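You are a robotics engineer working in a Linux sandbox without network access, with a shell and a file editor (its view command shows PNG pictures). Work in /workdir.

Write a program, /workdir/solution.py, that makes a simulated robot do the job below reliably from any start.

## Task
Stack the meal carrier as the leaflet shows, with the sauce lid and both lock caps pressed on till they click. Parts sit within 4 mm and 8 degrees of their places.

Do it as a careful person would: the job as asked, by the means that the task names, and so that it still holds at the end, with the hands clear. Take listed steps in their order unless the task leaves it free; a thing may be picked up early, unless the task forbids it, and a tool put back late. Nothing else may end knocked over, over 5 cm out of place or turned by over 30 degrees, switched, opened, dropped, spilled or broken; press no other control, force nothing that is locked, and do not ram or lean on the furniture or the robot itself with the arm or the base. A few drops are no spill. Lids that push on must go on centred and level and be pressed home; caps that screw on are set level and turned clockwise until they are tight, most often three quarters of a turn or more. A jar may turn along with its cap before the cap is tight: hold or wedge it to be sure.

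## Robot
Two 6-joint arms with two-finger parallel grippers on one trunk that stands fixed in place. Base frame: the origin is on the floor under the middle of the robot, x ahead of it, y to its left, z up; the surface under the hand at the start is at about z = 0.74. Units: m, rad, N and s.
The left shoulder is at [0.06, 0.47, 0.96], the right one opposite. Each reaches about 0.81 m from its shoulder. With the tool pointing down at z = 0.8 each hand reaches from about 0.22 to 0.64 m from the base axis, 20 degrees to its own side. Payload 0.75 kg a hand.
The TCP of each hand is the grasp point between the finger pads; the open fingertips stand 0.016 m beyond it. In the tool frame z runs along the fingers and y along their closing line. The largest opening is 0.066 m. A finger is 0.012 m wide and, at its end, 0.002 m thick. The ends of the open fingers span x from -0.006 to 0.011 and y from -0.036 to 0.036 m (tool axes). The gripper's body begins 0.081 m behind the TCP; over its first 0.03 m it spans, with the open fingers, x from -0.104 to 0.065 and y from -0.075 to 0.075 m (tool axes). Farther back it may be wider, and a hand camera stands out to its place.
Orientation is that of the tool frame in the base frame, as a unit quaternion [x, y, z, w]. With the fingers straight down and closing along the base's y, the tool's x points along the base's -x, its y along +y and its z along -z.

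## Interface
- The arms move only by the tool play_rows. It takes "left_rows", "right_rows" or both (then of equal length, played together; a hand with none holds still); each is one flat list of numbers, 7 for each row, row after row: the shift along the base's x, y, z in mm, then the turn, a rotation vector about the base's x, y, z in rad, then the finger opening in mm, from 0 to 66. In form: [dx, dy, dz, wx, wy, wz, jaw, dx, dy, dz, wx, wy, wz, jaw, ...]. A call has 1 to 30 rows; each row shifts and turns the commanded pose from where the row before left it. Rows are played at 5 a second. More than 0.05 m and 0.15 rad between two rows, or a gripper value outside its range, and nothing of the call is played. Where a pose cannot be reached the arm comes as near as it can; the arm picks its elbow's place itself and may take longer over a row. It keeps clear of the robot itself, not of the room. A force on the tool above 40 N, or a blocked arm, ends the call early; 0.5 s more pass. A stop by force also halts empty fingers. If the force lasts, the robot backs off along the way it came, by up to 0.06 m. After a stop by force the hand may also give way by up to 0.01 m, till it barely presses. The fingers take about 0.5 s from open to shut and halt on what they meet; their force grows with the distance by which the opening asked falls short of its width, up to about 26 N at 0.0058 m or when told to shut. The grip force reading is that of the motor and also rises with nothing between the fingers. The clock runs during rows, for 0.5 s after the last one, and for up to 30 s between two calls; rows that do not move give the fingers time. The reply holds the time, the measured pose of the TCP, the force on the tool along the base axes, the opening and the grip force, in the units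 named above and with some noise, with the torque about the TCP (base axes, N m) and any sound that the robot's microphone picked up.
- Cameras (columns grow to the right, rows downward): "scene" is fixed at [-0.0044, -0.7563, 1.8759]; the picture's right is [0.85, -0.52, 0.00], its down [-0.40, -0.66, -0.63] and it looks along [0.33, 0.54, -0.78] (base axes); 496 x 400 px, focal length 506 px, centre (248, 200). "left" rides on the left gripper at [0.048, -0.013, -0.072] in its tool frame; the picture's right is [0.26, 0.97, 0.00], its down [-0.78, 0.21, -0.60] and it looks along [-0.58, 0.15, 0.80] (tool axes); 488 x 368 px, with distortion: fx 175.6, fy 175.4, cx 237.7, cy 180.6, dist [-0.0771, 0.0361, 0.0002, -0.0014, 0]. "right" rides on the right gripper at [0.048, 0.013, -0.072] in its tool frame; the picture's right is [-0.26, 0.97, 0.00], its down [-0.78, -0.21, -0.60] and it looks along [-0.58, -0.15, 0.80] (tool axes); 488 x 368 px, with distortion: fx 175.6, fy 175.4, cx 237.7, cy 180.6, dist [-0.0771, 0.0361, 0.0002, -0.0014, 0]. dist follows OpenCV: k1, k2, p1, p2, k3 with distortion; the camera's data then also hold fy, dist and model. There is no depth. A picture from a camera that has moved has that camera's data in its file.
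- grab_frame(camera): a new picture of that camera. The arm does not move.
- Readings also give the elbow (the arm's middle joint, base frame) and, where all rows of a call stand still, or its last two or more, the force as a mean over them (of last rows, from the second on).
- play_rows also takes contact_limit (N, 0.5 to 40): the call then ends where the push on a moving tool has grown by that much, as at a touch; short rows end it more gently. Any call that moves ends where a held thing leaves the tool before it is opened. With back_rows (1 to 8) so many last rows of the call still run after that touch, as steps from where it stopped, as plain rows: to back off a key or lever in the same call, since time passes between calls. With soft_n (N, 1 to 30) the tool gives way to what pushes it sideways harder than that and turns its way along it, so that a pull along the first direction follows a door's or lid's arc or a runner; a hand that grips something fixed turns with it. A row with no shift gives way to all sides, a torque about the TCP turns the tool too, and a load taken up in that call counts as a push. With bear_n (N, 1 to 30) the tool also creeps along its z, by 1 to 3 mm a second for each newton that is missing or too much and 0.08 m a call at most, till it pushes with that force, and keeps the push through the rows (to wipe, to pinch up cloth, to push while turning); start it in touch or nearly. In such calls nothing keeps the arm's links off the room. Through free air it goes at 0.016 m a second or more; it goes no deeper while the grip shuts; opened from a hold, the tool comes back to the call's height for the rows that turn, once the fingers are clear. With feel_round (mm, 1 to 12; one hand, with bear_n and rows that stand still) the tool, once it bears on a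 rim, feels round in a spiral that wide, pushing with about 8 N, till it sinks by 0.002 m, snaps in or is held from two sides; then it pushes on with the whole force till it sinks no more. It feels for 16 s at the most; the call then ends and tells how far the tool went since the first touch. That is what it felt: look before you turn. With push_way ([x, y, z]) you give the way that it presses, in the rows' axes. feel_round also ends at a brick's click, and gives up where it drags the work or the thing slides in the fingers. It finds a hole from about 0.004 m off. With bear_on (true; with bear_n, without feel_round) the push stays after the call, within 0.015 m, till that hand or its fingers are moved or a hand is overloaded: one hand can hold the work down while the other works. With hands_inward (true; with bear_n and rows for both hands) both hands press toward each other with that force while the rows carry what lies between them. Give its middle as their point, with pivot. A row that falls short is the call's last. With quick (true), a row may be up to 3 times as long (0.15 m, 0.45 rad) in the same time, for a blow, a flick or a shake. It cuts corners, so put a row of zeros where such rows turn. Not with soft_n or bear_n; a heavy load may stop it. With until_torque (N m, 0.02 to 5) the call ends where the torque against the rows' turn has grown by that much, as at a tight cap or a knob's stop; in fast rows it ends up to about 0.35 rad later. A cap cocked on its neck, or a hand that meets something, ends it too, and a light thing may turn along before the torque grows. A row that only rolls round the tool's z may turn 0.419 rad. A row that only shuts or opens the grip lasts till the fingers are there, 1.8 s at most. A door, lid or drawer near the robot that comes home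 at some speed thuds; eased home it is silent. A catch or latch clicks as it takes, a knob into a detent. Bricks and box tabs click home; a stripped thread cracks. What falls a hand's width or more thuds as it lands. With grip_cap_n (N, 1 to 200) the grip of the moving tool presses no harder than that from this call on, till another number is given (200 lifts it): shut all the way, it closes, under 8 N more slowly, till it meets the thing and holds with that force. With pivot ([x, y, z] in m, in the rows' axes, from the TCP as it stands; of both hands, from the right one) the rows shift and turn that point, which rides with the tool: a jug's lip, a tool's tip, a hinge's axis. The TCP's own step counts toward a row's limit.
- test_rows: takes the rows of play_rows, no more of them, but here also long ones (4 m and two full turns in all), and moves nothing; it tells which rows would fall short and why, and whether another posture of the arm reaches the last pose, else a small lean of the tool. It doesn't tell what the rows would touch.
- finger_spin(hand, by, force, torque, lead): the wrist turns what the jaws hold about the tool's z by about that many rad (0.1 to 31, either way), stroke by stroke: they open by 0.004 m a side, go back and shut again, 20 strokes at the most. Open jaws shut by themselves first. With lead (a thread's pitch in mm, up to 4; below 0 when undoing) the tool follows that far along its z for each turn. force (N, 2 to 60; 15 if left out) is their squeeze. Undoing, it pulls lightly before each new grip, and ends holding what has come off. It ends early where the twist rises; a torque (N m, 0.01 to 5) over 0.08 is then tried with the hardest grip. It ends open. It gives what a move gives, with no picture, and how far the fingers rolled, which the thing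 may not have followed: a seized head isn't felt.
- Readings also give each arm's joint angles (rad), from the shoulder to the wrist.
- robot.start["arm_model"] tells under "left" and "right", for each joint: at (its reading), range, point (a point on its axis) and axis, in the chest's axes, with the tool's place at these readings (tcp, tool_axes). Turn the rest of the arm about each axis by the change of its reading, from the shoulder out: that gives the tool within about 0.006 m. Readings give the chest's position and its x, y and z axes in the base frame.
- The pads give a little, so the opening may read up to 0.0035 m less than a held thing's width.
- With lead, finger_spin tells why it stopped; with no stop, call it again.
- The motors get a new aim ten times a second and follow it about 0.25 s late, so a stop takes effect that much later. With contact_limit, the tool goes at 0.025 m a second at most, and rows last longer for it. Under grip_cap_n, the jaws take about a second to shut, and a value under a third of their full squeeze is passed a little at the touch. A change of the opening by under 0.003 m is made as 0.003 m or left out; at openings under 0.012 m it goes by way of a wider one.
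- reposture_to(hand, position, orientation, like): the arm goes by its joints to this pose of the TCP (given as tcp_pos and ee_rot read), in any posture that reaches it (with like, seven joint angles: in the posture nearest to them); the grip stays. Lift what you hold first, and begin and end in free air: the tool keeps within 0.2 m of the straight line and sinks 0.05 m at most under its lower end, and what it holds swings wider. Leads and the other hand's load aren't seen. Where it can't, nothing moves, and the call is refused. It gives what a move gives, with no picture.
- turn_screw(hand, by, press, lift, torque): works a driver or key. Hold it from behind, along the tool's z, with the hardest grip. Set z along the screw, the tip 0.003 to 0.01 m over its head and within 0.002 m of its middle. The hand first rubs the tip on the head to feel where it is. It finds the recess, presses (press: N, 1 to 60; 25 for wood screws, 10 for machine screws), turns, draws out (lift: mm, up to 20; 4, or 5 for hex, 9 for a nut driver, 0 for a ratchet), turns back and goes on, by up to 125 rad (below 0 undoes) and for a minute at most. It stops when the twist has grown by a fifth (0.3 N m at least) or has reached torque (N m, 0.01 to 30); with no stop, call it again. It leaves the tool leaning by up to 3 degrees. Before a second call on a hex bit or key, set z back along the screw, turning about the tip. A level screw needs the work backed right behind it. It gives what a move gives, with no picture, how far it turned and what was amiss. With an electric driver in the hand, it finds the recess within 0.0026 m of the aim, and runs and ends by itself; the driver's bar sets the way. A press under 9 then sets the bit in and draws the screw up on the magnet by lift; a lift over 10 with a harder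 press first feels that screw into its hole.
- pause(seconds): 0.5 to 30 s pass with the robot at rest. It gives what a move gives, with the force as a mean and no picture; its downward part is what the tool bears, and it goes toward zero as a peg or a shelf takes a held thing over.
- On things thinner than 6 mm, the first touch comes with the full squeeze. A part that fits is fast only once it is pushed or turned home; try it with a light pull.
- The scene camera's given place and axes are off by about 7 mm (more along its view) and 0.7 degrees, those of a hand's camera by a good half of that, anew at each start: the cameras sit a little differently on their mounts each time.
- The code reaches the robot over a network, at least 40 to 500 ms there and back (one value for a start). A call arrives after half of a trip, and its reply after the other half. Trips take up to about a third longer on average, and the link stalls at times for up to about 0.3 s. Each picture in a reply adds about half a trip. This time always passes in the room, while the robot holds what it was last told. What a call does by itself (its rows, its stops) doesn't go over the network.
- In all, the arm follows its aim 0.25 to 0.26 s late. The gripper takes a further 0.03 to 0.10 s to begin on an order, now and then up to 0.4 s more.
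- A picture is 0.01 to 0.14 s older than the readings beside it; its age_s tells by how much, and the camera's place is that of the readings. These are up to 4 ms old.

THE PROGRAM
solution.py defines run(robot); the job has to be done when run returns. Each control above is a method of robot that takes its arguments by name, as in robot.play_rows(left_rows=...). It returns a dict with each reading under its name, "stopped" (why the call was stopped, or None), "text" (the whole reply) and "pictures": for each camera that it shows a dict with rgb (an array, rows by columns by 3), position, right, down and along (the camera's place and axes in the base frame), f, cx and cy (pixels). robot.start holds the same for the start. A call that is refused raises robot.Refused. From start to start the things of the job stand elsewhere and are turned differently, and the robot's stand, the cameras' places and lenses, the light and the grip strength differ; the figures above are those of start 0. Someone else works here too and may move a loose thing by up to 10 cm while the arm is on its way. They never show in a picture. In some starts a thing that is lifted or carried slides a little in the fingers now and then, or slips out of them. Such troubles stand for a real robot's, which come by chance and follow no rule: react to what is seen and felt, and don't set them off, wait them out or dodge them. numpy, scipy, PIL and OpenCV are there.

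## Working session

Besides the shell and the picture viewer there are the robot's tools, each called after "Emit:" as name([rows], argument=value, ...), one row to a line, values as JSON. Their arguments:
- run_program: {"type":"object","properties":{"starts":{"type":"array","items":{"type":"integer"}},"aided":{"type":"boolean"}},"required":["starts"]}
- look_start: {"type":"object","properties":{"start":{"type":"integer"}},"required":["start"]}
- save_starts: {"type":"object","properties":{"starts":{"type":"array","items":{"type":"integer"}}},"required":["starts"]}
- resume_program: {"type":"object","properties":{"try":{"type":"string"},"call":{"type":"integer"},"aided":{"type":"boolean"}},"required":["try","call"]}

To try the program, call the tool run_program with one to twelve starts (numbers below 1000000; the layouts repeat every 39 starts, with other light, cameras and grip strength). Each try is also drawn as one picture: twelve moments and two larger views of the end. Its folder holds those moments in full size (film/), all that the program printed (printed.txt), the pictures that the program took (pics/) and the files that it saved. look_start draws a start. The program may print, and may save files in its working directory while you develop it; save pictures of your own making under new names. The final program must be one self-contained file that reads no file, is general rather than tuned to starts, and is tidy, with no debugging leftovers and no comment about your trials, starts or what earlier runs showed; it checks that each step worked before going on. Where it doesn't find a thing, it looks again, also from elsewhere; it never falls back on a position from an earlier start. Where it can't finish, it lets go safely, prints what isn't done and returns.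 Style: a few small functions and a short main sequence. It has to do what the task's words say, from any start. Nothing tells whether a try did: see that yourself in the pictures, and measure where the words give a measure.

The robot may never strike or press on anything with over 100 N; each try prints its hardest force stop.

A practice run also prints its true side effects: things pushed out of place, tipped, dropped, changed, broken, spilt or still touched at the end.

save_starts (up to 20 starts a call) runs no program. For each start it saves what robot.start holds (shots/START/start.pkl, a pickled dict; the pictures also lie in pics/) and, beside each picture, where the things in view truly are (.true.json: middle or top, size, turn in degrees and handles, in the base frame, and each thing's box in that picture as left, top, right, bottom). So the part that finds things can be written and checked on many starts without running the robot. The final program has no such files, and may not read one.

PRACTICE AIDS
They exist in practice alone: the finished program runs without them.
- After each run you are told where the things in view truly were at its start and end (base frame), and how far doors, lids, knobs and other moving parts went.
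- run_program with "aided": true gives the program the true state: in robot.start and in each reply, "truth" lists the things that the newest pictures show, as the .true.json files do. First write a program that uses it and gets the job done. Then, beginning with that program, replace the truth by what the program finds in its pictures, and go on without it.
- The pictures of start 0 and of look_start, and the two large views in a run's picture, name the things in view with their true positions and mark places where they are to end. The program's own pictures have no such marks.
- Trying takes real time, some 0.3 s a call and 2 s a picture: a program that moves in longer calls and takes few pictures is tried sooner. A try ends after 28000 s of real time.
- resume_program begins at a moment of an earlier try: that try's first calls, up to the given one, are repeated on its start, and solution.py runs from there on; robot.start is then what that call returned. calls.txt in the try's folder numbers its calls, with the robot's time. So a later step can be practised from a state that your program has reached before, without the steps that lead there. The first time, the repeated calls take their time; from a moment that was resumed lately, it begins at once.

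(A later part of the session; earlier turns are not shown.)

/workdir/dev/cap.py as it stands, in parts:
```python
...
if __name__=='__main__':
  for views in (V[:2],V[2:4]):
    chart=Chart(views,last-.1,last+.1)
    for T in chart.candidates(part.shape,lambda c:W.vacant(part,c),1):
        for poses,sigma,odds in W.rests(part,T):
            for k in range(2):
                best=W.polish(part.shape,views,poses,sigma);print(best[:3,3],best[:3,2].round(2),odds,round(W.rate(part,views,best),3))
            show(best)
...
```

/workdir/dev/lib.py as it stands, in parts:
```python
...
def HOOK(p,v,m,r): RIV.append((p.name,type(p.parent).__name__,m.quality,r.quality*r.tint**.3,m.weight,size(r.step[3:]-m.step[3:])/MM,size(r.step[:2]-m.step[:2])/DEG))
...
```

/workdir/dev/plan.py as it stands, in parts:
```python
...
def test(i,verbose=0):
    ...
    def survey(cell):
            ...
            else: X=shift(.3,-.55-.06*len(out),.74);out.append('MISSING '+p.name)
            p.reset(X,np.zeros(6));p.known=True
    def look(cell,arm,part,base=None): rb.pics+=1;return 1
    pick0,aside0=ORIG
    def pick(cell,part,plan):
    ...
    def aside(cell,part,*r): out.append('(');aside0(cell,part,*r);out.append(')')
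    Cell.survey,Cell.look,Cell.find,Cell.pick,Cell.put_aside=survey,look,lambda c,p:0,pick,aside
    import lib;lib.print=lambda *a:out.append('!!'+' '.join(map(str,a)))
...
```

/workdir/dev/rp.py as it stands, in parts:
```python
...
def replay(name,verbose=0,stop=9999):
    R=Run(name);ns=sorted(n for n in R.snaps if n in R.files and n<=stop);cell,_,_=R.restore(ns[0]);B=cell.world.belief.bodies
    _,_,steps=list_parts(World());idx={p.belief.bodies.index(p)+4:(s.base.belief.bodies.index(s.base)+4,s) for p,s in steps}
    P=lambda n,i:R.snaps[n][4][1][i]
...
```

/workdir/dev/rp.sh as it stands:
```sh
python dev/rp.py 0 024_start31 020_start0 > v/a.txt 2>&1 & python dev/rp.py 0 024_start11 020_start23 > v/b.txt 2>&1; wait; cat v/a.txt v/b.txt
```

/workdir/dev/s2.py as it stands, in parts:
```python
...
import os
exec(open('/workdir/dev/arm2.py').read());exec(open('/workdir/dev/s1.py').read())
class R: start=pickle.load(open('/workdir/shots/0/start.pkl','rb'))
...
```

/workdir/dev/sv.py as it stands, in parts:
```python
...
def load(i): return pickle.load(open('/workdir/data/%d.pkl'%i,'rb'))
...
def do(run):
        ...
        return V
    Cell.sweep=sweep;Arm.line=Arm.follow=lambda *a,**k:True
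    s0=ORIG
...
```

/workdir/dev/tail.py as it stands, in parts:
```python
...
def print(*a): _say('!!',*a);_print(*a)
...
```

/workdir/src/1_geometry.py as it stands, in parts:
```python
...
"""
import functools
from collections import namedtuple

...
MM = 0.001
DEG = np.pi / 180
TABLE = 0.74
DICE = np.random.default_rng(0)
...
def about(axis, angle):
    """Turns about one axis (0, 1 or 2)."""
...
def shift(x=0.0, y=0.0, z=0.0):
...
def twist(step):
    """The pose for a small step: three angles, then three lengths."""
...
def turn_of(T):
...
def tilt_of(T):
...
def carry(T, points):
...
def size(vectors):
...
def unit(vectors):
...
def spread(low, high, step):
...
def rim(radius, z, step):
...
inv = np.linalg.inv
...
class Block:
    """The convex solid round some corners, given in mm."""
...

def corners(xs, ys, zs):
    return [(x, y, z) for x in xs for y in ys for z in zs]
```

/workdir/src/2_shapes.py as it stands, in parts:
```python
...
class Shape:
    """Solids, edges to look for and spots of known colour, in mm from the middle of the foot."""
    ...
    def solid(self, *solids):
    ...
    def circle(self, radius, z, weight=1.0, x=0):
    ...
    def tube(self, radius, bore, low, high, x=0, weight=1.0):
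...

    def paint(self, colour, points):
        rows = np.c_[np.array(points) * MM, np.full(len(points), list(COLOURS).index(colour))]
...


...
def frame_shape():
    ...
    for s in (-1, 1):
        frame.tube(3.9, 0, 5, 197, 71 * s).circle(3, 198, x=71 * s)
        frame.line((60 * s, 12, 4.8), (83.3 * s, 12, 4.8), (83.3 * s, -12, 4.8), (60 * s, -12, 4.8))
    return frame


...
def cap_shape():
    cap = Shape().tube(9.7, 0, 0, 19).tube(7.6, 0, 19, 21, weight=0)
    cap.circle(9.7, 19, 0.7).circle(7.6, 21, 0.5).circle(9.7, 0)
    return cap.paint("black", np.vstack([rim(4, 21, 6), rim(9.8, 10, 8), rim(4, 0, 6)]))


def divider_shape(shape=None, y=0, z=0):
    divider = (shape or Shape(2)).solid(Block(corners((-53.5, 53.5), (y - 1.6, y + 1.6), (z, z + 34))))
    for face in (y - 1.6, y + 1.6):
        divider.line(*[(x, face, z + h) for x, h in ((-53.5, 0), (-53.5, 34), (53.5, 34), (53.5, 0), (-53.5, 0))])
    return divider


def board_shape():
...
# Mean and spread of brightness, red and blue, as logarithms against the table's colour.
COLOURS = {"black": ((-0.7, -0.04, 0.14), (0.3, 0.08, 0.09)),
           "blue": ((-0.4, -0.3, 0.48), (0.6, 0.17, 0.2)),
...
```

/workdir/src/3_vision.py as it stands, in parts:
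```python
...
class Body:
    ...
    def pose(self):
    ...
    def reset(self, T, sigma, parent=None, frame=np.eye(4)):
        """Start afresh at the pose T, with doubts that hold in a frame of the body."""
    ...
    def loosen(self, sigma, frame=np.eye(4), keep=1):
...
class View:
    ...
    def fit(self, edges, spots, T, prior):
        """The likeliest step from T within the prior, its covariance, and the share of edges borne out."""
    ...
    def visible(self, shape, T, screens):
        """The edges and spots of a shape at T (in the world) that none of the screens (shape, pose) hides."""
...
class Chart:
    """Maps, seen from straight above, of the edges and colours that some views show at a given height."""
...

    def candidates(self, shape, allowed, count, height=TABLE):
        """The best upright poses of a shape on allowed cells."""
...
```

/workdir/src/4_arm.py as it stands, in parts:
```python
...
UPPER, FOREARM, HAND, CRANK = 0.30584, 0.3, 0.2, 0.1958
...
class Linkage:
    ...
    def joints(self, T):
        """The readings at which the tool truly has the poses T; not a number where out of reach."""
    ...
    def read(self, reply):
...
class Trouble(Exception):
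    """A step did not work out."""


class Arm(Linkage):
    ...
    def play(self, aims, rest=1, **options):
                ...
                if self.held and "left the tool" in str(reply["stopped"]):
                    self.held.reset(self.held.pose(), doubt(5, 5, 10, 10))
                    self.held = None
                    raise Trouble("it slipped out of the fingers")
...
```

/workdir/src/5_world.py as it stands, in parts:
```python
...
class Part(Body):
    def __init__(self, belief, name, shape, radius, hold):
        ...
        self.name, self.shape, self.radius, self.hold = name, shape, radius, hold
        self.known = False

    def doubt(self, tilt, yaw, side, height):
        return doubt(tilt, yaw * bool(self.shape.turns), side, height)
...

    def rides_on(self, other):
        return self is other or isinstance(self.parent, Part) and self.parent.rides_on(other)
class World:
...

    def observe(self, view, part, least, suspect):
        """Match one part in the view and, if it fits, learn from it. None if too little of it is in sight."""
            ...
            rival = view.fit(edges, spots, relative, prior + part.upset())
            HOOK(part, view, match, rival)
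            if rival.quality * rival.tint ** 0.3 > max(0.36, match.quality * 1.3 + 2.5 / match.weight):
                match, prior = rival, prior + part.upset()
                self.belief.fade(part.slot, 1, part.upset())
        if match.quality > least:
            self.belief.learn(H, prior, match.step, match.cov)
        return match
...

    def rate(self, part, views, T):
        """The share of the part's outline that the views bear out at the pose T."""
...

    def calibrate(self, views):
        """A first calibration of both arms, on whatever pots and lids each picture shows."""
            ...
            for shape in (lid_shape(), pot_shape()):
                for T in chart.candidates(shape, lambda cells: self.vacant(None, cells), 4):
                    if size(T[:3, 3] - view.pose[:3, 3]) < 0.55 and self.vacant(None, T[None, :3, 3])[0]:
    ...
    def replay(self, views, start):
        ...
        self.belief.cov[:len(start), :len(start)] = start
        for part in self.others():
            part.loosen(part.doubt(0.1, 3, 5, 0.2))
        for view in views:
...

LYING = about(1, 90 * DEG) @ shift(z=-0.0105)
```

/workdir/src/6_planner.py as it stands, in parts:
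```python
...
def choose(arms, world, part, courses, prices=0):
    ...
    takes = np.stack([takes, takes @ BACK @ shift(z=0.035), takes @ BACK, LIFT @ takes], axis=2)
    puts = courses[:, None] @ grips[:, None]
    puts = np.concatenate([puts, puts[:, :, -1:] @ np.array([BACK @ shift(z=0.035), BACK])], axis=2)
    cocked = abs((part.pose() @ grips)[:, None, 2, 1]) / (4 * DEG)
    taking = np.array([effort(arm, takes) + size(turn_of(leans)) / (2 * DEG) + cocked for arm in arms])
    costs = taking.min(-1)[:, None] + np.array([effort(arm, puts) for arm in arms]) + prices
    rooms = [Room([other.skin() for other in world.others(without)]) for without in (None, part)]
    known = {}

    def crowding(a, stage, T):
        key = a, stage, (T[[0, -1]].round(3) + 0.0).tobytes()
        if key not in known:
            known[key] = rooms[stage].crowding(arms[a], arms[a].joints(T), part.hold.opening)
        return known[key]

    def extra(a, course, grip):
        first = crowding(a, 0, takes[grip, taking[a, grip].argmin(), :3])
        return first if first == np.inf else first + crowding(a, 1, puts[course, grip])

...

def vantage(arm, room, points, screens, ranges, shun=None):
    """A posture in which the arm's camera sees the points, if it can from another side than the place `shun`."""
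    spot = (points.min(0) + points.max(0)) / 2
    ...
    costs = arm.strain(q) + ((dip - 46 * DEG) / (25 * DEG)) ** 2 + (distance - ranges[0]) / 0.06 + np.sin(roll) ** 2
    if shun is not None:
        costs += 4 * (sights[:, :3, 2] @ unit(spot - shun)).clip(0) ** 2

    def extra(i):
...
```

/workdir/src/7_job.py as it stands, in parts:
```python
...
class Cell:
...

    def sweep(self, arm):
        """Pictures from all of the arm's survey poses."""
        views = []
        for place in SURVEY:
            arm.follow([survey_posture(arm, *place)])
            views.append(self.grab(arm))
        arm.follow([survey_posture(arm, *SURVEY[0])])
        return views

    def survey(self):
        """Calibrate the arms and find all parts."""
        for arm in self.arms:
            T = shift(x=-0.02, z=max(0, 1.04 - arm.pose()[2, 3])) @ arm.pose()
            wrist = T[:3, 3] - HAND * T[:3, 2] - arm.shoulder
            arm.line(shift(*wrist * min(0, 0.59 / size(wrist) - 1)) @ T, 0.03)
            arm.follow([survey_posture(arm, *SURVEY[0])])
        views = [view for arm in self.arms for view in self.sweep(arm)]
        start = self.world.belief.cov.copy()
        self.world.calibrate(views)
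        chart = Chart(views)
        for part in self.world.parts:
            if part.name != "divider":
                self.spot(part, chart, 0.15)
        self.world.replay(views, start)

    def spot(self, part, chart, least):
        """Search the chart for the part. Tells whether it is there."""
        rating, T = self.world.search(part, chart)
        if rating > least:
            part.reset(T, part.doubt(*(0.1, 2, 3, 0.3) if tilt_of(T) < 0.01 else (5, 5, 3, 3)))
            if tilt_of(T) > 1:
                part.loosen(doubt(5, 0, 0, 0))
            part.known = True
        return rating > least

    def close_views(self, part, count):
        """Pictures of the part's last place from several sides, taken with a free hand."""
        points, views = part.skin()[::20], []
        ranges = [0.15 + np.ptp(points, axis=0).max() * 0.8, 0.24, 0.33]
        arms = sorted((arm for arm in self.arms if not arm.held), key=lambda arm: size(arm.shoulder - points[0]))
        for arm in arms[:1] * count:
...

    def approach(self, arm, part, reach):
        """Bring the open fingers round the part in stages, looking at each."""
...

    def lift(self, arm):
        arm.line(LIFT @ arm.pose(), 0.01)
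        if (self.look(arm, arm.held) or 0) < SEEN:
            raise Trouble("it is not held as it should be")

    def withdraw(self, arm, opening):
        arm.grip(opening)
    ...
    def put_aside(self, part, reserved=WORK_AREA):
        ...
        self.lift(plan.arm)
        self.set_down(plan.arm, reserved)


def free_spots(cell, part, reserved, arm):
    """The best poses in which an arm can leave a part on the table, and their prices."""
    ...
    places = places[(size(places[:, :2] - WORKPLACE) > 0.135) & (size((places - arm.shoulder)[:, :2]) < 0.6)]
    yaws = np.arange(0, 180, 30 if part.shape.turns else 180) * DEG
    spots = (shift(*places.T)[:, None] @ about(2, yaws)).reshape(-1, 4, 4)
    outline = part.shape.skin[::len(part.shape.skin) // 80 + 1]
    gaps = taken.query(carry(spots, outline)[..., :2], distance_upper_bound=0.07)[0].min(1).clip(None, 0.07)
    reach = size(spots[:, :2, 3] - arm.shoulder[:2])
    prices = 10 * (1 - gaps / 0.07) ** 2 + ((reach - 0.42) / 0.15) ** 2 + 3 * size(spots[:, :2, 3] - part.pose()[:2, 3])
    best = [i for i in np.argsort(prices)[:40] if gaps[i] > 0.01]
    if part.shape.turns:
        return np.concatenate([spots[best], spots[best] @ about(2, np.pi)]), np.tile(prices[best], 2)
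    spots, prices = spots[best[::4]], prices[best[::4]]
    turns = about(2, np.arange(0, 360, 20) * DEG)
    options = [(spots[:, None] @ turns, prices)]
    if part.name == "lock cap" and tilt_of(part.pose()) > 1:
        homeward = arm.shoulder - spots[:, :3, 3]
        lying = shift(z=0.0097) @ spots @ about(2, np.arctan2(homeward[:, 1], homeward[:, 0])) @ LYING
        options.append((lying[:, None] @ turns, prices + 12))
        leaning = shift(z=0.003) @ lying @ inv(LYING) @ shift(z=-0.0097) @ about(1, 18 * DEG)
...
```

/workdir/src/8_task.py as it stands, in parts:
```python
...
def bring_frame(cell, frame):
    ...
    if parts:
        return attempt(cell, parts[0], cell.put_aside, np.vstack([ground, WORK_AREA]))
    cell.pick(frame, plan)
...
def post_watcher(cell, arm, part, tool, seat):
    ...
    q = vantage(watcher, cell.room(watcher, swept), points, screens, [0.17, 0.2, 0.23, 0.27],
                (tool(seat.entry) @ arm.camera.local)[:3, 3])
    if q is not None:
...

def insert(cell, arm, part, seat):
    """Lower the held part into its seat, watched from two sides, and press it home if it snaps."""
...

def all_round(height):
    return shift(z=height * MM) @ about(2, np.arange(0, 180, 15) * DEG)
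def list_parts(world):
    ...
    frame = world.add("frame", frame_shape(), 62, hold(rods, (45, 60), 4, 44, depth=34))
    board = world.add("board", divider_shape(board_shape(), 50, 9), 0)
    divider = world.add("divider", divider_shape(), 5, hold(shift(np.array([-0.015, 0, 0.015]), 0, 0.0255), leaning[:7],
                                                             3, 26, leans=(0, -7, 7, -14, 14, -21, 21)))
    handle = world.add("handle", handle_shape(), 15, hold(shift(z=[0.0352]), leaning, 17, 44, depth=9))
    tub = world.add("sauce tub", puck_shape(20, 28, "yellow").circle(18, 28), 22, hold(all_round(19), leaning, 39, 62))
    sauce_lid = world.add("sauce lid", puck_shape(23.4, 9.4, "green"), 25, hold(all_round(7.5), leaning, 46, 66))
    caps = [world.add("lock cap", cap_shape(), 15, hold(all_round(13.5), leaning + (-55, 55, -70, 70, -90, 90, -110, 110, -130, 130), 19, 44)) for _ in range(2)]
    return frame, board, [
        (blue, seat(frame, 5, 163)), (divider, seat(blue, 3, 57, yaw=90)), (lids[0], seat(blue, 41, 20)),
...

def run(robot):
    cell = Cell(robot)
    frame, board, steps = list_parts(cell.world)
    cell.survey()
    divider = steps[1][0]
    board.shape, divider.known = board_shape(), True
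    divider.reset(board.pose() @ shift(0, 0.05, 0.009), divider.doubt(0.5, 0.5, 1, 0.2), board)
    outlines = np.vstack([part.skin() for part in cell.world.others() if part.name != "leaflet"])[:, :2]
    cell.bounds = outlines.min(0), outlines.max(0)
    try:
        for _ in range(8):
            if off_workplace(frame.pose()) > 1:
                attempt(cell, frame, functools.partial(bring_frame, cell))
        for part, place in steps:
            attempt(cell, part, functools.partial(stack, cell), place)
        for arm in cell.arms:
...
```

View /workdir/v/a.png

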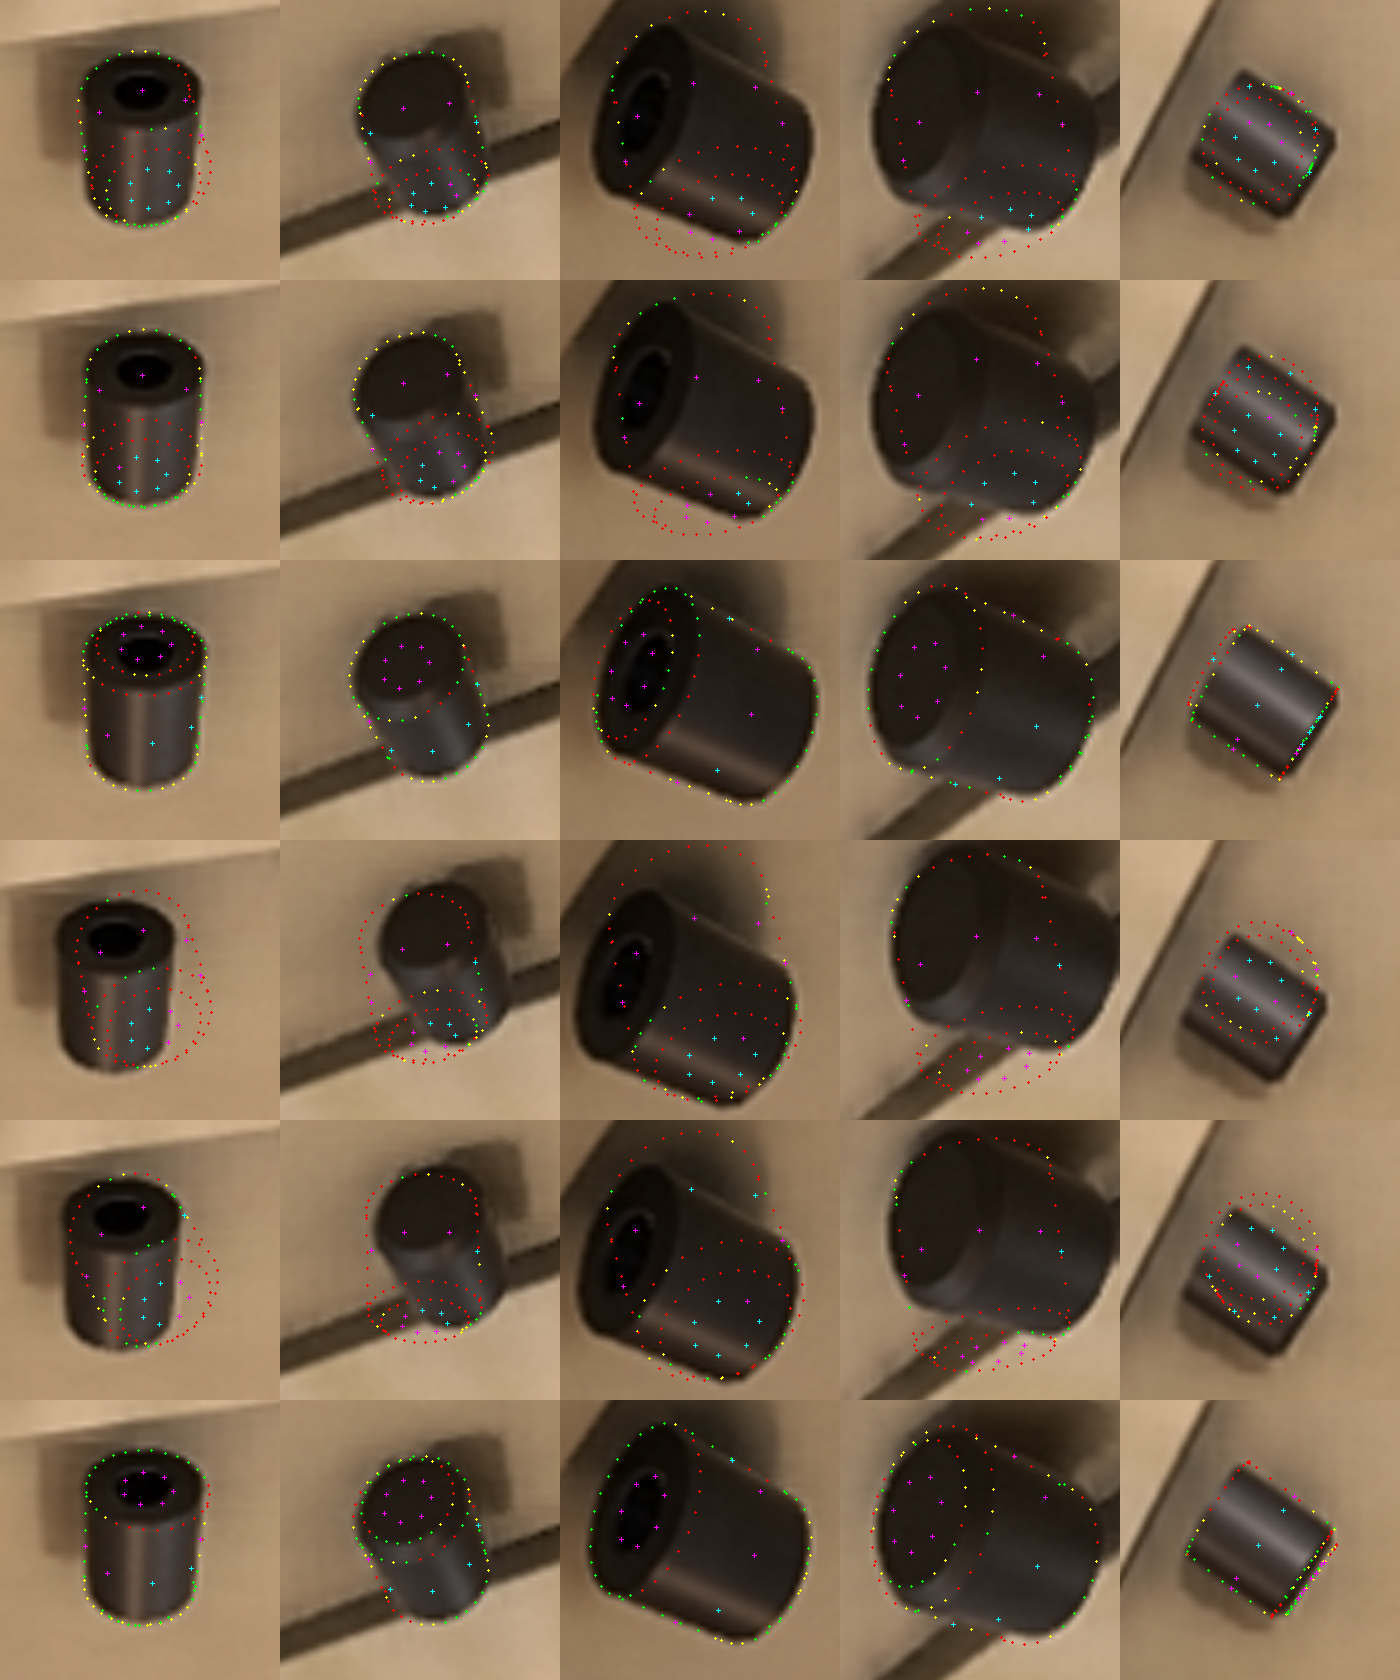

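```bash
cd /workdir; cp -r src old/src_v2; python - <<'E'
import sys; sys.path.insert(0,'/workdir/dev'); from ed import sub
# ---- geometry / shapes
sub(1,'''def corners(xs, ys, zs):''','''class Moved:
    """A solid at another pose."""

    def __init__(self, solid, T):
        self.solid, self.back, self.skin = solid, inv(T), carry(T, solid.skin)

    def hides(self, points, eye):
        return self.solid.hides(carry(self.back, points), carry(self.back, eye[None])[0])


def corners(xs, ys, zs):''')
sub(2,'''    def paint(self, colour, points):''','''    def include(self, other, T):
        """Add another shape at the pose T; the first colour that comes is kept."""
        edges = np.c_[carry(T, other.edges[:, :3]), other.edges[:, 3:6] @ T[:3, :3].T, other.edges[:, 6:]]
        self.edges = np.vstack([self.edges, edges])
        if not len(self.spots):
            self.spots = np.c_[carry(T, other.spots[:, :3]), other.spots[:, 3]]
        self.solid(*(Moved(solid, T) for solid in other.solids))

    def paint(self, colour, points):''')
sub(2,'''def divider_shape(shape=None, y=0, z=0):
    divider = (shape or Shape(2)).solid(Block(corners((-53.5, 53.5), (y - 1.6, y + 1.6), (z, z + 34))))
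    for face in (y - 1.6, y + 1.6):
        divider.line(*[(x, face, z + h) for x, h in ((-53.5, 0), (-53.5, 34), (53.5, 34), (53.5, 0), (-53.5, 0))])
''','''def divider_shape():
    divider = Shape(2).solid(Block(corners((-53.5, 53.5), (-1.6, 1.6), (0, 34))))
    for y in (-1.6, 1.6):
        divider.line((-53.5, y, 0), (-53.5, y, 34), (53.5, y, 34), (53.5, y, 0), (-53.5, y, 0))
''')
sub(2,'''.circle(7.6, 21, 0.5).circle(9.7, 0)
    return cap.paint("black", np.vstack([rim(4, 21, 6), rim(9.8, 10, 8), rim(4, 0, 6)]))''','''.circle(7.6, 21, 0.5).circle(9.7, 0).circle(4.4, 0, 2)
    return cap.paint("black", np.vstack([rim(4, 21, 6), rim(9.8, 10, 8)]))''')
sub(2,'"black": ((-0.7, -0.04, 0.14), (0.3, 0.08, 0.09))','"black": ((-0.9, 0, 0.1), (0.42, 0.1, 0.11))')
sub(2,'''        frame.tube(3.9, 0, 5, 197, 71 * s).circle(3, 198, x=71 * s)
''','''        frame.tube(3.9, 0, 5, 197, 71 * s, 0).circle(3, 198, x=71 * s)
        frame.line(*[(71 * s, 0, z) for z in (5, 110, 160, 197)], radius=3.9)
''')
# ---- world
sub(5,'''            HOOK(part, view, match, rival)
''','')
sub(5,'''        self.known = False

    def doubt''','''        self.known, self.quality = False, 0

    def doubt''')
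sub(5,'''        if match.quality > least:
            self.belief''','''        part.quality = max(part.quality, match.quality)
        if match.quality > least:
            self.belief''')
sub(5,'''    def observe(self''','''    def assembly(self, part):
        """The shape of a part together with all that it carries."""
        shape = Shape(part.shape.turns)
        shape.yaws = part.shape.yaws
        for other in [part] + [other for other in self.parts if other.rides_on(part) and other is not part]:
            shape.include(other.shape, inv(part.pose()) @ other.pose())
        return shape

    def observe(self''')
s=open('src/5_world.py').read()
a=s.index('    def rate(self');b=s.index('    def calibrate(self')
s=s[:a]+'''    def rate(self, shape, views, T, screens):
        """The share of the shape's outline that the views bear out at the pose T."""
        support, weight = 0, 12
        for view in views:
            edges, spots = view.visible(shape, T, screens + [(shape, T)] + view.screens)
            if len(edges) > 10:
                match = view.fit(edges, spots, inv(view.pose) @ T, np.diag(doubt(0.3, 0.5, 0.6, 0.6) ** 2))
                support, weight = support + match.quality * match.tint * match.weight, weight + match.weight
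        return support / weight

    def rests(self, part, T):
        """The ways in which the part may rest near T: poses to start from, their spread and their odds."""
        turn = 0.003 / size(part.shape.edges[:, :2]).max() / DEG
        round_about = about(2, spread(0, 2 * np.pi, 3 * DEG))
        upright = T @ round_about if part.name == "frame" else T[None]
        ring = T[:3, 3] + rim(part.radius + 0.012, 0, 0.01)
        boarded = sum(other.covers(ring).mean() for other in self.others(part) if other.name == "board")
        if boarded < 1:
            yield upright, part.doubt(0, turn, 2.5, 0), 1
        if boarded > 0.3:
            yield shift(z=0.009) @ upright, part.doubt(0, turn, 3.5, 0), 1
        if 0 < boarded < 1 and part.radius < 0.03 or T[2, 3] > TABLE:
            yield shift(z=0.005) @ upright, doubt(10, 0, 3, 2), 0.85
        if part.name == "lock cap":
            for height in [0] * int(boarded < 1) + [0.009] * int(boarded > 0.3):
                yield shift(z=0.0097 + height) @ T @ round_about @ LYING, doubt(0, 5, 3, 0), 0.95

    def guesses(self, part, shape, chart):
        """Where the part may be: on the table or, if it has been seen before, in a dish or still on the stack."""
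        floors = [(functools.partial(self.vacant, part), 5, TABLE)]
        if part.known and part.radius < 0.03:
            floors += [(dish.covers, 1, dish.pose()[2, 3] + 0.0025) for dish in self.others(part) if dish.radius == DISH
                       and not any(other.radius == DISH and other.pose()[2, 3] > dish.pose()[2, 3] + 0.01
                                   and dish.covers(other.pose()[None, :3, 3])[0] for other in self.others())]
        for floor in floors:
            for T in chart.candidates(shape, *floor):
                yield from self.rests(part, T)
        if part.parent:
            yield part.pose()[None], part.doubt(6, 3, 3, 3), 0.9

    def search(self, part, chart):
        """The rating of the part's best pose on the chart, and that pose."""
        results, shape, screens = [(0, None)], self.assembly(part), self.screens(part)
        for poses, sigma, odds in self.guesses(part, shape, chart):
            views = [view for view in chart.views if view.covers(poses[0])]
            if views:
                best = self.polish(shape, views, poses, sigma)
                for T in [best, best @ END_FOR_END] if part.name == "lock cap" else [best]:
                    results.append((odds * (0.85 if T[2, 2] < -0.5 else 1) * self.rate(shape, views, T, screens), T))
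        return max(results, key=lambda result: result[0])

'''+s[b:]
s=s.replace('''LYING = about(1, 90 * DEG) @ shift(z=-0.0105)''','''DISH = 60 * MM                                                 # the radius of pots and lids
LYING = about(1, 90 * DEG) @ shift(z=-0.0105)                  # a lock cap on its side, about its middle
END_FOR_END = shift(z=0.021) @ about(0, np.pi)''')
s=s.replace('''        for part in self.others():
            part.loosen(part.doubt(0.1, 3, 5, 0.2))''','''        for part in self.others():
            part.loosen(part.doubt(0.1, 3, 5, 0.2) * (not part.parent))''')
open('src/5_world.py','w').write(s)
sub(3,'count, height=TABLE):','count, height):')
sub(5,'self.vacant(None, cells), 4):','self.vacant(None, cells), 4, TABLE):')
# ---- arm
sub(4,'''    """A step did not work out."""
''','''    """A step did not work out. `lost` is a part that has to be found again, beside the one in work."""

    def __init__(self, reason, lost=None):
        super().__init__(reason)
        self.lost = lost
''')
sub(4,'''                    self.held.reset(self.held.pose(), doubt(5, 5, 10, 10))
''','''                    T = self.held.pose()
                    self.held.reset(shift(z=TABLE - T[2, 3]) @ T, doubt(5, 5, 10, 10))
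''')
# ---- planner
sub(6,'''    puts = courses[:, None] @ grips[:, None]
    puts = np.concatenate([puts, puts[:, :, -1:] @ np.array([BACK @ shift(z=0.035), BACK])], axis=2)
    cocked = abs((part.pose() @ grips)[:, None, 2, 1]) / (4 * DEG)
    taking = np.array([effort(arm, takes) + size(turn_of(leans)) / (2 * DEG) + cocked for arm in arms])
    costs = taking.min(-1)[:, None] + np.array([effort(arm, puts) for arm in arms]) + prices
''','''    cocked = abs((part.pose() @ grips)[:, None, 2, 1]) / (4 * DEG)
    taking = np.array([effort(arm, takes) + size(turn_of(leans)) / (2 * DEG) + cocked for arm in arms])
    costs = taking.min(-1)[:, None] + np.zeros((len(courses), 1)) + prices

    def puts(course, grip):
        T = courses[course] @ grips[grip]
        return np.concatenate([T, T[..., -1:, :, :] @ np.array([BACK @ shift(z=0.035), BACK])], axis=-3)

    for a, grip in zip(*np.nonzero(np.isfinite(taking.min(-1)))):
        costs[a, :, grip] += effort(arms[a], puts(slice(None), grip)) if cocked[grip] < 5 else np.inf
''')
sub(6,'puts[course, grip])','puts(course, grip))')
sub(6,'''screens, ranges, shun=None):
    """A posture in which the arm's camera sees the points, if it can from another side than the place `shun`."""''','''screens, ranges, shun):
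    """A posture in which the arm's camera sees the points, if it can from another side than the places to shun."""''')
sub(6,'''    if shun is not None:
        costs += 4 * (sights[:, :3, 2] @ unit(spot - shun)).clip(0) ** 2
''','''    for place in shun:
        costs += 4 * (sights[:, :3, 2] @ unit(spot - place)).clip(0) ** 2
''')
# ---- job
s=open('src/7_job.py').read()
a=s.index('    def sweep(self');b=s.index('    def approach(self')
s=s[:a]+'''    def sweep(self, arm):
        """Pictures from all of the arm's survey poses."""
        views = []
        for place in SURVEY:
            arm.follow([survey_posture(arm, *place)])
            views.append(self.grab(arm))
        arm.follow([survey_posture(arm, *SURVEY[0])])
        return views

    def survey(self):
        """Calibrate the arms and find all parts."""
        for arm in self.arms:
            T = shift(x=-0.02, z=max(0, 1.04 - arm.pose()[2, 3])) @ arm.pose()
            wrist = T[:3, 3] - HAND * T[:3, 2] - arm.shoulder
            arm.line(shift(*wrist * min(0, 0.59 / size(wrist) - 1)) @ T, 0.03)
            arm.follow([survey_posture(arm, *SURVEY[0])])
        views = [view for arm in self.arms for view in self.sweep(arm)]
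        start = self.world.belief.cov.copy()
        self.world.calibrate(views)
        chart = Chart(views)
        for part in self.world.parts:
            if not part.parent:
                self.spot(part, chart, 0.2)
        self.world.replay(views, start)
        for part in self.world.parts:
            if not part.known and part.hold:
                self.find(part)
        outlines = np.vstack([part.skin() for part in self.world.others() if part.name != "leaflet"])[:, :2]
        self.bounds = outlines.min(0), outlines.max(0)

    def spot(self, part, chart, least):
        """Search the chart for the part. Tells whether it is there."""
        rating, T = self.world.search(part, chart)
        if rating > least:
            if part.shape.turns == 2 and T[:3, 0] @ part.pose()[:3, 0] < 0:
                T = T @ about(2, np.pi)
            part.reset(T, part.doubt(*(0.1, 2, 3, 0.3) if tilt_of(T) < 0.01 else (5, 5, 3, 3)))
            for other in self.world.parts:
                other.known |= other.rides_on(part)
        return rating > least

    def view_of(self, points, ranges, shun=(), part=None):
        """A picture of some points, in a list, taken by the nearest free hand that can get a sight of them."""
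        for arm in sorted(self.arms, key=lambda arm: size(arm.shoulder - points[0])):
            if not arm.held:
                self.park(self.other(arm))
                arm.jaw = 66
                q = vantage(arm, self.room(arm), points, self.world.screens(part), ranges, shun)
                if q is not None:
                    self.move(arm, q)
                    view = self.grab(arm)
                    self.world.update(view, self.world.others(part))
                    return [view]
        return []

    def close_views(self, part):
        """Pictures of the part's last place from two sides, about at right angles."""
        points = part.skin()[::20]
        ranges = [0.13 + np.ptp(points, axis=0).max() * 0.9, 0.24, 0.33]
        views = self.view_of(points, ranges, (), part)
        for eye in [view.pose[:3, 3] for view in views]:
            views += self.view_of(points, ranges, [eye, np.r_[2 * points.mean(0)[:2] - eye[:2], eye[2]]], part)
        return views

    def far_views(self, part):
        """Pictures of the whole table, from other places each time."""
        places = np.array(corners((0.33, 0.56), (0.42, 0.14, -0.14, -0.42), [TABLE])) + DICE.normal(0, 0.02, (8, 3))
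        return [view for place in sorted(places, key=lambda place: place[1])
                for view in self.view_of(place[None], [0.3, 0.36], [place + DICE.normal(size=3)], part)]

    def find(self, part):
        """Look for a part again: round its last place, then all over the table."""
        if part.parent and part.parent.name == "board":
            part = part.parent
        last, views = part.pose()[:2, 3], self.close_views(part) if part.known else []
        if not views or not self.spot(part, Chart(views, last - 0.16, last + 0.16), 0.3):
            views = self.far_views(part)
            if not views or not self.spot(part, Chart(views), 0.2):
                raise Trouble(f"the {part.name} is nowhere to be seen")
            last, views = part.pose()[:2, 3], self.close_views(part)
            if views:
                self.spot(part, Chart(views, last - 0.05, last + 0.05), 0.25)
        for view in views:
            self.world.update(view, [part])

'''+s[b:]
s=s.replace('''        arm.line(LIFT @ arm.pose(), 0.01)
        if (self.look''','''        """Raise the held part clear of what stands close round it, and check that it has come along."""
        skin = arm.held.skin()
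        round_it = np.vstack([other.skin() for other in self.world.others(arm.held)])
        round_it = round_it[cKDTree(skin[:, :2]).query(round_it[:, :2], distance_upper_bound=0.01)[0] < 0.01]
        height = round_it[:, 2].max(initial=0) + 0.007 - skin[:, 2].min()
        arm.line(shift(z=max(height, LIFT[2, 3])) @ arm.pose(), 0.01)
        if (self.look''')
a=s.index('    yaws = np.arange(0, 180, 30 if');b=len(s)
s=s[:a]+'''    yaws = np.arange(0, 180, 30 if part.shape.turns else 180) * DEG
    spots = (shift(*places.T)[:, None] @ about(2, yaws)).reshape(-1, 4, 4)
    outline = part.shape.skin[::len(part.shape.skin) // 80 + 1]
    gaps = taken.query(carry(spots, outline)[..., :2], distance_upper_bound=0.07)[0].min(1).clip(None, 0.07)
    reach = size(spots[:, :2, 3] - arm.shoulder[:2])
    prices = 10 * (1 - gaps / 0.07) ** 2 + ((reach - 0.42) / 0.15) ** 2 + 3 * size(spots[:, :2, 3] - part.pose()[:2, 3])
    best = [i for i in np.argsort(prices)[:40] if gaps[i] > 0.01][::1 if part.shape.turns else 4]
    ways = about(2, np.arange(0, 360, 180 if part.shape.turns else 20) * DEG)
    extras = np.zeros(len(ways))
    if part.name == "lock cap" and tilt_of(part.pose()) > 1:
        homeward = np.array([-(ways[:, :3, 0] @ unit(arm.shoulder - spots[i, :3, 3])) for i in best]).reshape(-1, len(ways))
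        extras = np.concatenate([price + 3 * homeward * (tilt == 90) for tilt, price in TIPPED_CAP], axis=1)
        ways = np.concatenate([ways @ about(1, tilt * DEG) for tilt, _ in TIPPED_CAP])
        ways = shift(z=-carry(ways, part.shape.skin)[..., 2].min(1)) @ ways
    return (spots[best, None] @ ways).reshape(-1, 4, 4), (prices[best, None] + extras).ravel()
'''
s=s.replace('''def free_spots(''','''# Tilts at which to leave a fallen lock cap, and their prices: so that it stands up, lies handier, or falls on its side.
TIPPED_CAP = [(16, 0), (90, 15), (112, 25)]


def free_spots(''')
s=s.replace('''

# Tilts at which''','''    def free_hands(self):
        """Set down whatever is held, and open a hand that has lost its load."""
        for arm in self.arms:
            if arm.held:
                self.raise_clear(arm)
                self.set_down(arm)
            elif arm.jaw == 0:
                self.withdraw(arm, 30)

    def retire(self):
        """End with both hands empty and clear, as far as that can be done."""
        for step in [self.free_hands] * 2 + [functools.partial(self.park, arm) for arm in self.arms * 2]:
            with contextlib.suppress(Trouble):
                step()


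# Tilts at which''').replace('''reserved)
    def free_hands''','''reserved)

    def free_hands''')
s=s.replace('''    def lift(self, arm):
        """Raise the held part clear of what stands close round it, and check that it has come along."""
''','''    def raise_clear(self, arm):
        """Raise the held part clear of what stands close round it."""
''').replace('''arm.pose(), 0.01)
        if (self.look(arm, arm.held)''','''arm.pose(), 0.01)

    def lift(self, arm):
        self.raise_clear(arm)
        if (self.look(arm, arm.held)''')
open('src/7_job.py','w').write(s)
sub(1,'import functools\n','import contextlib\nimport functools\n')
# ---- task
sub(8,'[(tool(seat.entry) @ arm.camera.local)[:3, 3]]' if 0 else '(tool(seat.entry) @ arm.camera.local)[:3, 3])','[(tool(seat.entry) @ arm.camera.local)[:3, 3]])')
sub(8,'return attempt(cell, parts[0], cell.put_aside, np.vstack','return attempt(cell, Cell.put_aside, parts[0], np.vstack')
s=open('src/8_task.py').read()
a=s.index('def insert(');b=s.index('def all_round')
s=s[:a]+'''def line_up(cell, arm, part, tool, seat):
    """Hold the part over its seat, post the other hand to watch, and make sure that the stack is still there."""
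    cell.move(arm, arm.joints(tool(hover(seat))))
    pile = [other for other in cell.world.others() if other.root() is seat.base.root()]
    for other in pile:
        other.quality = 0
    if inspect(cell, part, seat.base, [arm]) < SEEN:
        raise Trouble("it is not held as it should be")
    watcher = post_watcher(cell, arm, part, tool, seat)
    cell.look(watcher, part)
    if max(other.quality for other in pile) < SEEN:
        raise Trouble("the frame is not where it was", seat.base.root())
    arm.line(tool(hover(seat)))
    return watcher


def insert(cell, arm, part, seat):
    """Lower the held part into its seat, watched from two sides, and press it home if it snaps."""
    def goal(height):
        return shift(z=height) @ seat.base.pose() @ seat.local

    def tool(height):
        return goal(height) @ dither @ inv(part.local)

    dither = np.eye(4)
    watcher = line_up(cell, arm, part, tool, seat)
    depth = seat.entry - 0.026 if seat.entry > 0.04 else 0
    for miss in range(5):
        dither = twist(DICE.uniform(-1, 1, 6) * part.doubt(0, 1.5, 1.2, 0) * (miss > 1))
        arm.line(tool(seat.entry), contact_limit=22)
        inspect(cell, part, seat.base, [arm, watcher])
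        arm.home_in(tool(seat.entry), 0.0006)
        arm.heard = ""
        arm.line(tool(depth + 0.002), 0.005, touching=True, contact_limit=22)
        arm.press(tool(depth), 2)
        inspect(cell, part, seat.base, [arm, watcher], touched=True)
        if "snap" not in arm.heard and astray(part, goal(depth), 10):
            continue
        dither = np.eye(4)
        if depth:
            arm.line(tool(0.003), 0.01, touching=True, contact_limit=22)
            arm.press(tool(0), 2)
        for force in (7, 10, 13, 16):
            if seat.snaps and "snap" not in arm.heard:
                arm.press(tool(0), force)
        if not seat.snaps or "snap" in arm.heard:
            arm.press(tool(0), 0)
            cell.release(arm, goal(0), part.doubt(0.2, 0.6, 0.8, 0.3), seat.base)
            return watcher
    raise Trouble("it does not go in")


def stack(cell, part, seat):
    """Take a part to its seat, by way of a handier place if need be, and check that it sits there."""
    turns = about(2, np.arange(0, 360, 180 if part.shape.turns else 15) * DEG)
    seats = seat.base.pose() @ seat.local @ turns
    courses = shift(z=np.array([hover(seat), seat.entry, 0])) @ seats[:, None]
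    for moves_left in range(3, -1, -1):
        if tilt_of(part.pose()) > 5 * DEG:
            cell.find(part)
        plan = tilt_of(part.pose()) < 5 * DEG and choose(cell.arms, cell.world, part, courses)
        if plan:
            break
        if not moves_left:
            raise Trouble("no grip suits its place")
        cell.put_aside(part)
    cell.pick(part, plan)
    cell.lift(plan.arm)
    seat = seat._replace(local=seat.local @ turns[plan.course])
    watcher = insert(cell, plan.arm, part, seat)
    seen = max(cell.look(arm, part) or 0 for arm in (plan.arm, watcher))
    if not seat.snaps and (seen < 0.25 or astray(part, seat.base.pose() @ seat.local, 4)):
        raise Trouble("it does not sit right")


def attempt(cell, action, part, *arguments):
    """Try an action on a part a few times; after each mishap free the hands and find the part again."""
    lost = None
    for _ in range(5):
        try:
            if lost:
                cell.free_hands()
                cell.find(lost)
            return action(cell, part, *arguments)
        except Trouble as trouble:
            print(f"{part.name}: {trouble}")
            lost = trouble.lost or part
    raise Trouble(f"gave up on the {part.name}")


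'''+s[b:]
s=s.replace('divider_shape(board_shape(), 50, 9)','board_shape()')
s=s.replace('''    handle = world.add("handle"''','''    divider.reset(shift(0, 0.05, 0.009), divider.doubt(0.5, 0.5, 1, 0.2), board)
    handle = world.add("handle"''')
s=s.replace('return frame, board, [','return frame, [').replace('(-55, 55, -70, 70, -90, 90, -110, 110, -130, 130)','(-55, 55, -65, 65, -78, 78, -90, 90, -110, 110, -145, 145)')
s=s[:s.index('def run(')]+'''def run(robot):
    cell = Cell(robot)
    frame, steps = list_parts(cell.world)
    try:
        cell.survey()
        for _ in range(8):
            if off_workplace(frame.pose()) > 1:
                attempt(cell, bring_frame, frame)
        while steps:
            attempt(cell, stack, *steps[0])
            steps.pop(0)
    except Trouble as trouble:
        print(f"Stopped: {trouble}. Not stacked: {', '.join(part.name for part, _ in steps)}.")
    cell.retire()
'''
open('src/8_task.py','w').write(s)
sub(5,'''    def rides_on(self, other):''','''    def root(self):
        return self.parent.root() if self.parent else self

    def rides_on(self, other):''')
sub('dev/plan.py',"            if c:\n","            if p.name=='divider': p.known=True;continue\n            if c:\n")
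sub('dev/plan.py',"            p.reset(X,np.zeros(6));p.known=True\n","            p.reset(X,np.zeros(6));p.known=True\n        o=np.vstack([p.skin() for p in cell.world.others() if p.name!='leaflet'])[:,:2];cell.bounds=o.min(0),o.max(0)\n")
sub('dev/plan.py',"def look(cell,arm,part,base=None): rb.pics+=1;return 1","def look(cell,arm,part):\n        rb.pics+=1\n        for p in cell.world.parts: p.quality=1\n        return 1\n    def find(c,p):\n        X=p.pose()\n        if p.name=='lock cap' and tilt_of(X)<.5: p.reset(shift(X[0,3],X[1,3],.74),np.zeros(6))")
sub('dev/plan.py',"lambda c,p:0,pick","find,pick")
sub('dev/rp.py','_,_,steps=list_parts','_,steps=list_parts')
sub('dev/sv.py',"    Cell.sweep=sweep;","    Cell.find=lambda c,p:print('MISSING',p.name);Cell.sweep=sweep;")
E
sed -i 's/W.rate(part,views,best)/W.rate(part.shape,views,best,W.screens(part)),3),round(W.rate(part.shape,views,best@END_FOR_END,W.screens(part))/; s/W.vacant(part,c),1)/W.vacant(part,c),1,TABLE)/; s/for views in (V\[:2\],V\[2:4\])/for views in (V[:2],V[2:4],V[::2][:2],V[1::2],[V[1],V[4]])/' dev/cap.py
python dev/cap.py & python dev/plan.py "[35,1,17]" 1; wait
```

```text
[ 0.4807 -0.4519  0.74  ] [0. 0. 1.] 1 0.347 0.234
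[ 0.4809 -0.4518  0.74  ] [0. 0. 1.] 1 0.344 0.213
[ 0.4819 -0.451   0.739 ] [-0.13 -0.14  0.98] 0.85 0.429 0.283
[ 0.4814 -0.4515  0.7397] [-0.07 -0.17  0.98] 0.85 0.408 0.263
[ 0.4809 -0.4429  0.7497] [-0.07 -1.    0.  ] 0.95 0.543 0.392
[ 0.4808 -0.4432  0.7497] [-0.1 -1.   0. ] 0.95 0.52 0.355
[ 0.4758 -0.4523  0.74  ] [0. 0. 1.] 1 0.159 0.149
[ 0.4759 -0.4523  0.74  ] [0. 0. 1.] 1 0.152 0.146
[ 0.4798 -0.4466  0.7468] [0.46 0.04 0.89] 0.85 0.141 0.156
[ 0.477  -0.4475  0.7442] [ 0.55 -0.36  0.75] 0.85 0.217 0.146
[ 0.4811 -0.4433  0.7497] [-0.09 -1.    0.  ] 0.95 0.539 0.376
[ 0.4808 -0.4432  0.7497] [-0.08 -1.    0.  ] 0.95 0.556 0.382
[ 0.4815 -0.452   0.74  ] [0. 0. 1.] 1 0.263 0.201
[ 0.4816 -0.4519  0.74  ] [0. 0. 1.] 1 0.251 0.191
[ 0.4796 -0.4494  0.7409] [ 0.14 -0.32  0.94] 0.85 0.236 0.182
[ 0.4803 -0.4493  0.7406] [ 0.13 -0.36  0.92] 0.85 0.243 0.19
[ 0.4807 -0.4429  0.7497] [-0.04 -1.    0.  ] 0.95 0.622 0.557
[ 0.4806 -0.4432  0.7497] [-0.06 -1.    0.  ] 0.95 0.622 0.548
[ 0.4808 -0.453   0.74  ] [0. 0. 1.] 1 0.249 0.197
[ 0.4808 -0.4531  0.74  ] [0. 0. 1.] 1 0.249 0.204
[ 0.4746 -0.4504  0.739 ] [ 0.04 -0.16  0.99] 0.85 0.233 0.148
[ 0.4748 -0.4513  0.7386] [ 0.05 -0.13  0.99] 0.85 0.206 0.153
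[ 0.4794 -0.4622  0.7497] [0.14 0.99 0.  ] 0.95 0.309 0.413
[ 0.4792 -0.4618  0.7497] [0.16 0.99 0.  ] 0.95 0.302 0.383
[ 0.4806 -0.4538  0.74  ] [0. 0. 1.] 1 0.278 0.241
[ 0.4807 -0.4537  0.74  ] [0. 0. 1.] 1 0.272 0.238
[ 0.4821 -0.454   0.7408] [-0.32  0.05  0.94] 0.85 0.307 0.224
[ 0.4807 -0.4529  0.7404] [-0.02 -0.08  1.  ] 0.85 0.253 0.206
[ 0.4897 -0.4531  0.7497] [-1.    0.07  0.  ] 0.95 0.403 0.278
[ 0.4896 -0.4532  0.7497] [-1.    0.07  0.  ] 0.95 0.399 0.274Traceback (most recent call last):
  File "/workdir/dev/plan.py", line 60, in <module>
    for i in eval(sys.argv[1]): test(i,len(sys.argv)>2)
                                ~~~~^^^^^^^^^^^^^^^^^^^
  File "/workdir/dev/plan.py", line 53, in test
    try: run(rb)
         ~~~^^^^
  File "/workdir/src/8_task.py", line 238, in run
    attempt(cell, stack, *steps[0])
    ~~~~~~~^^^^^^^^^^^^^^^^^^^^^^^^
  File "/workdir/src/8_task.py", line 189, in attempt
    return action(cell, part, *arguments)
  File "/workdir/src/8_task.py", line 175, in stack
    watcher = insert(cell, plan.arm, part, seat)
  File "/workdir/src/8_task.py", line 131, in insert
    watcher = line_up(cell, arm, part, tool, seat)
  File "/workdir/src/8_task.py", line 109, in line_up
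    pile = [other for other in cell.world.others() if other.root() is seat.base.root()]
                                                      ~~~~~~~~~~^^
  File "/workdir/src/5_world.py", line 47, in root
    return self.parent.root() if self.parent else self
           ^^^^^^^^^^^^^^^^
AttributeError: 'Arm' object has no attribute 'root'. Did you mean: 'robot'?
```

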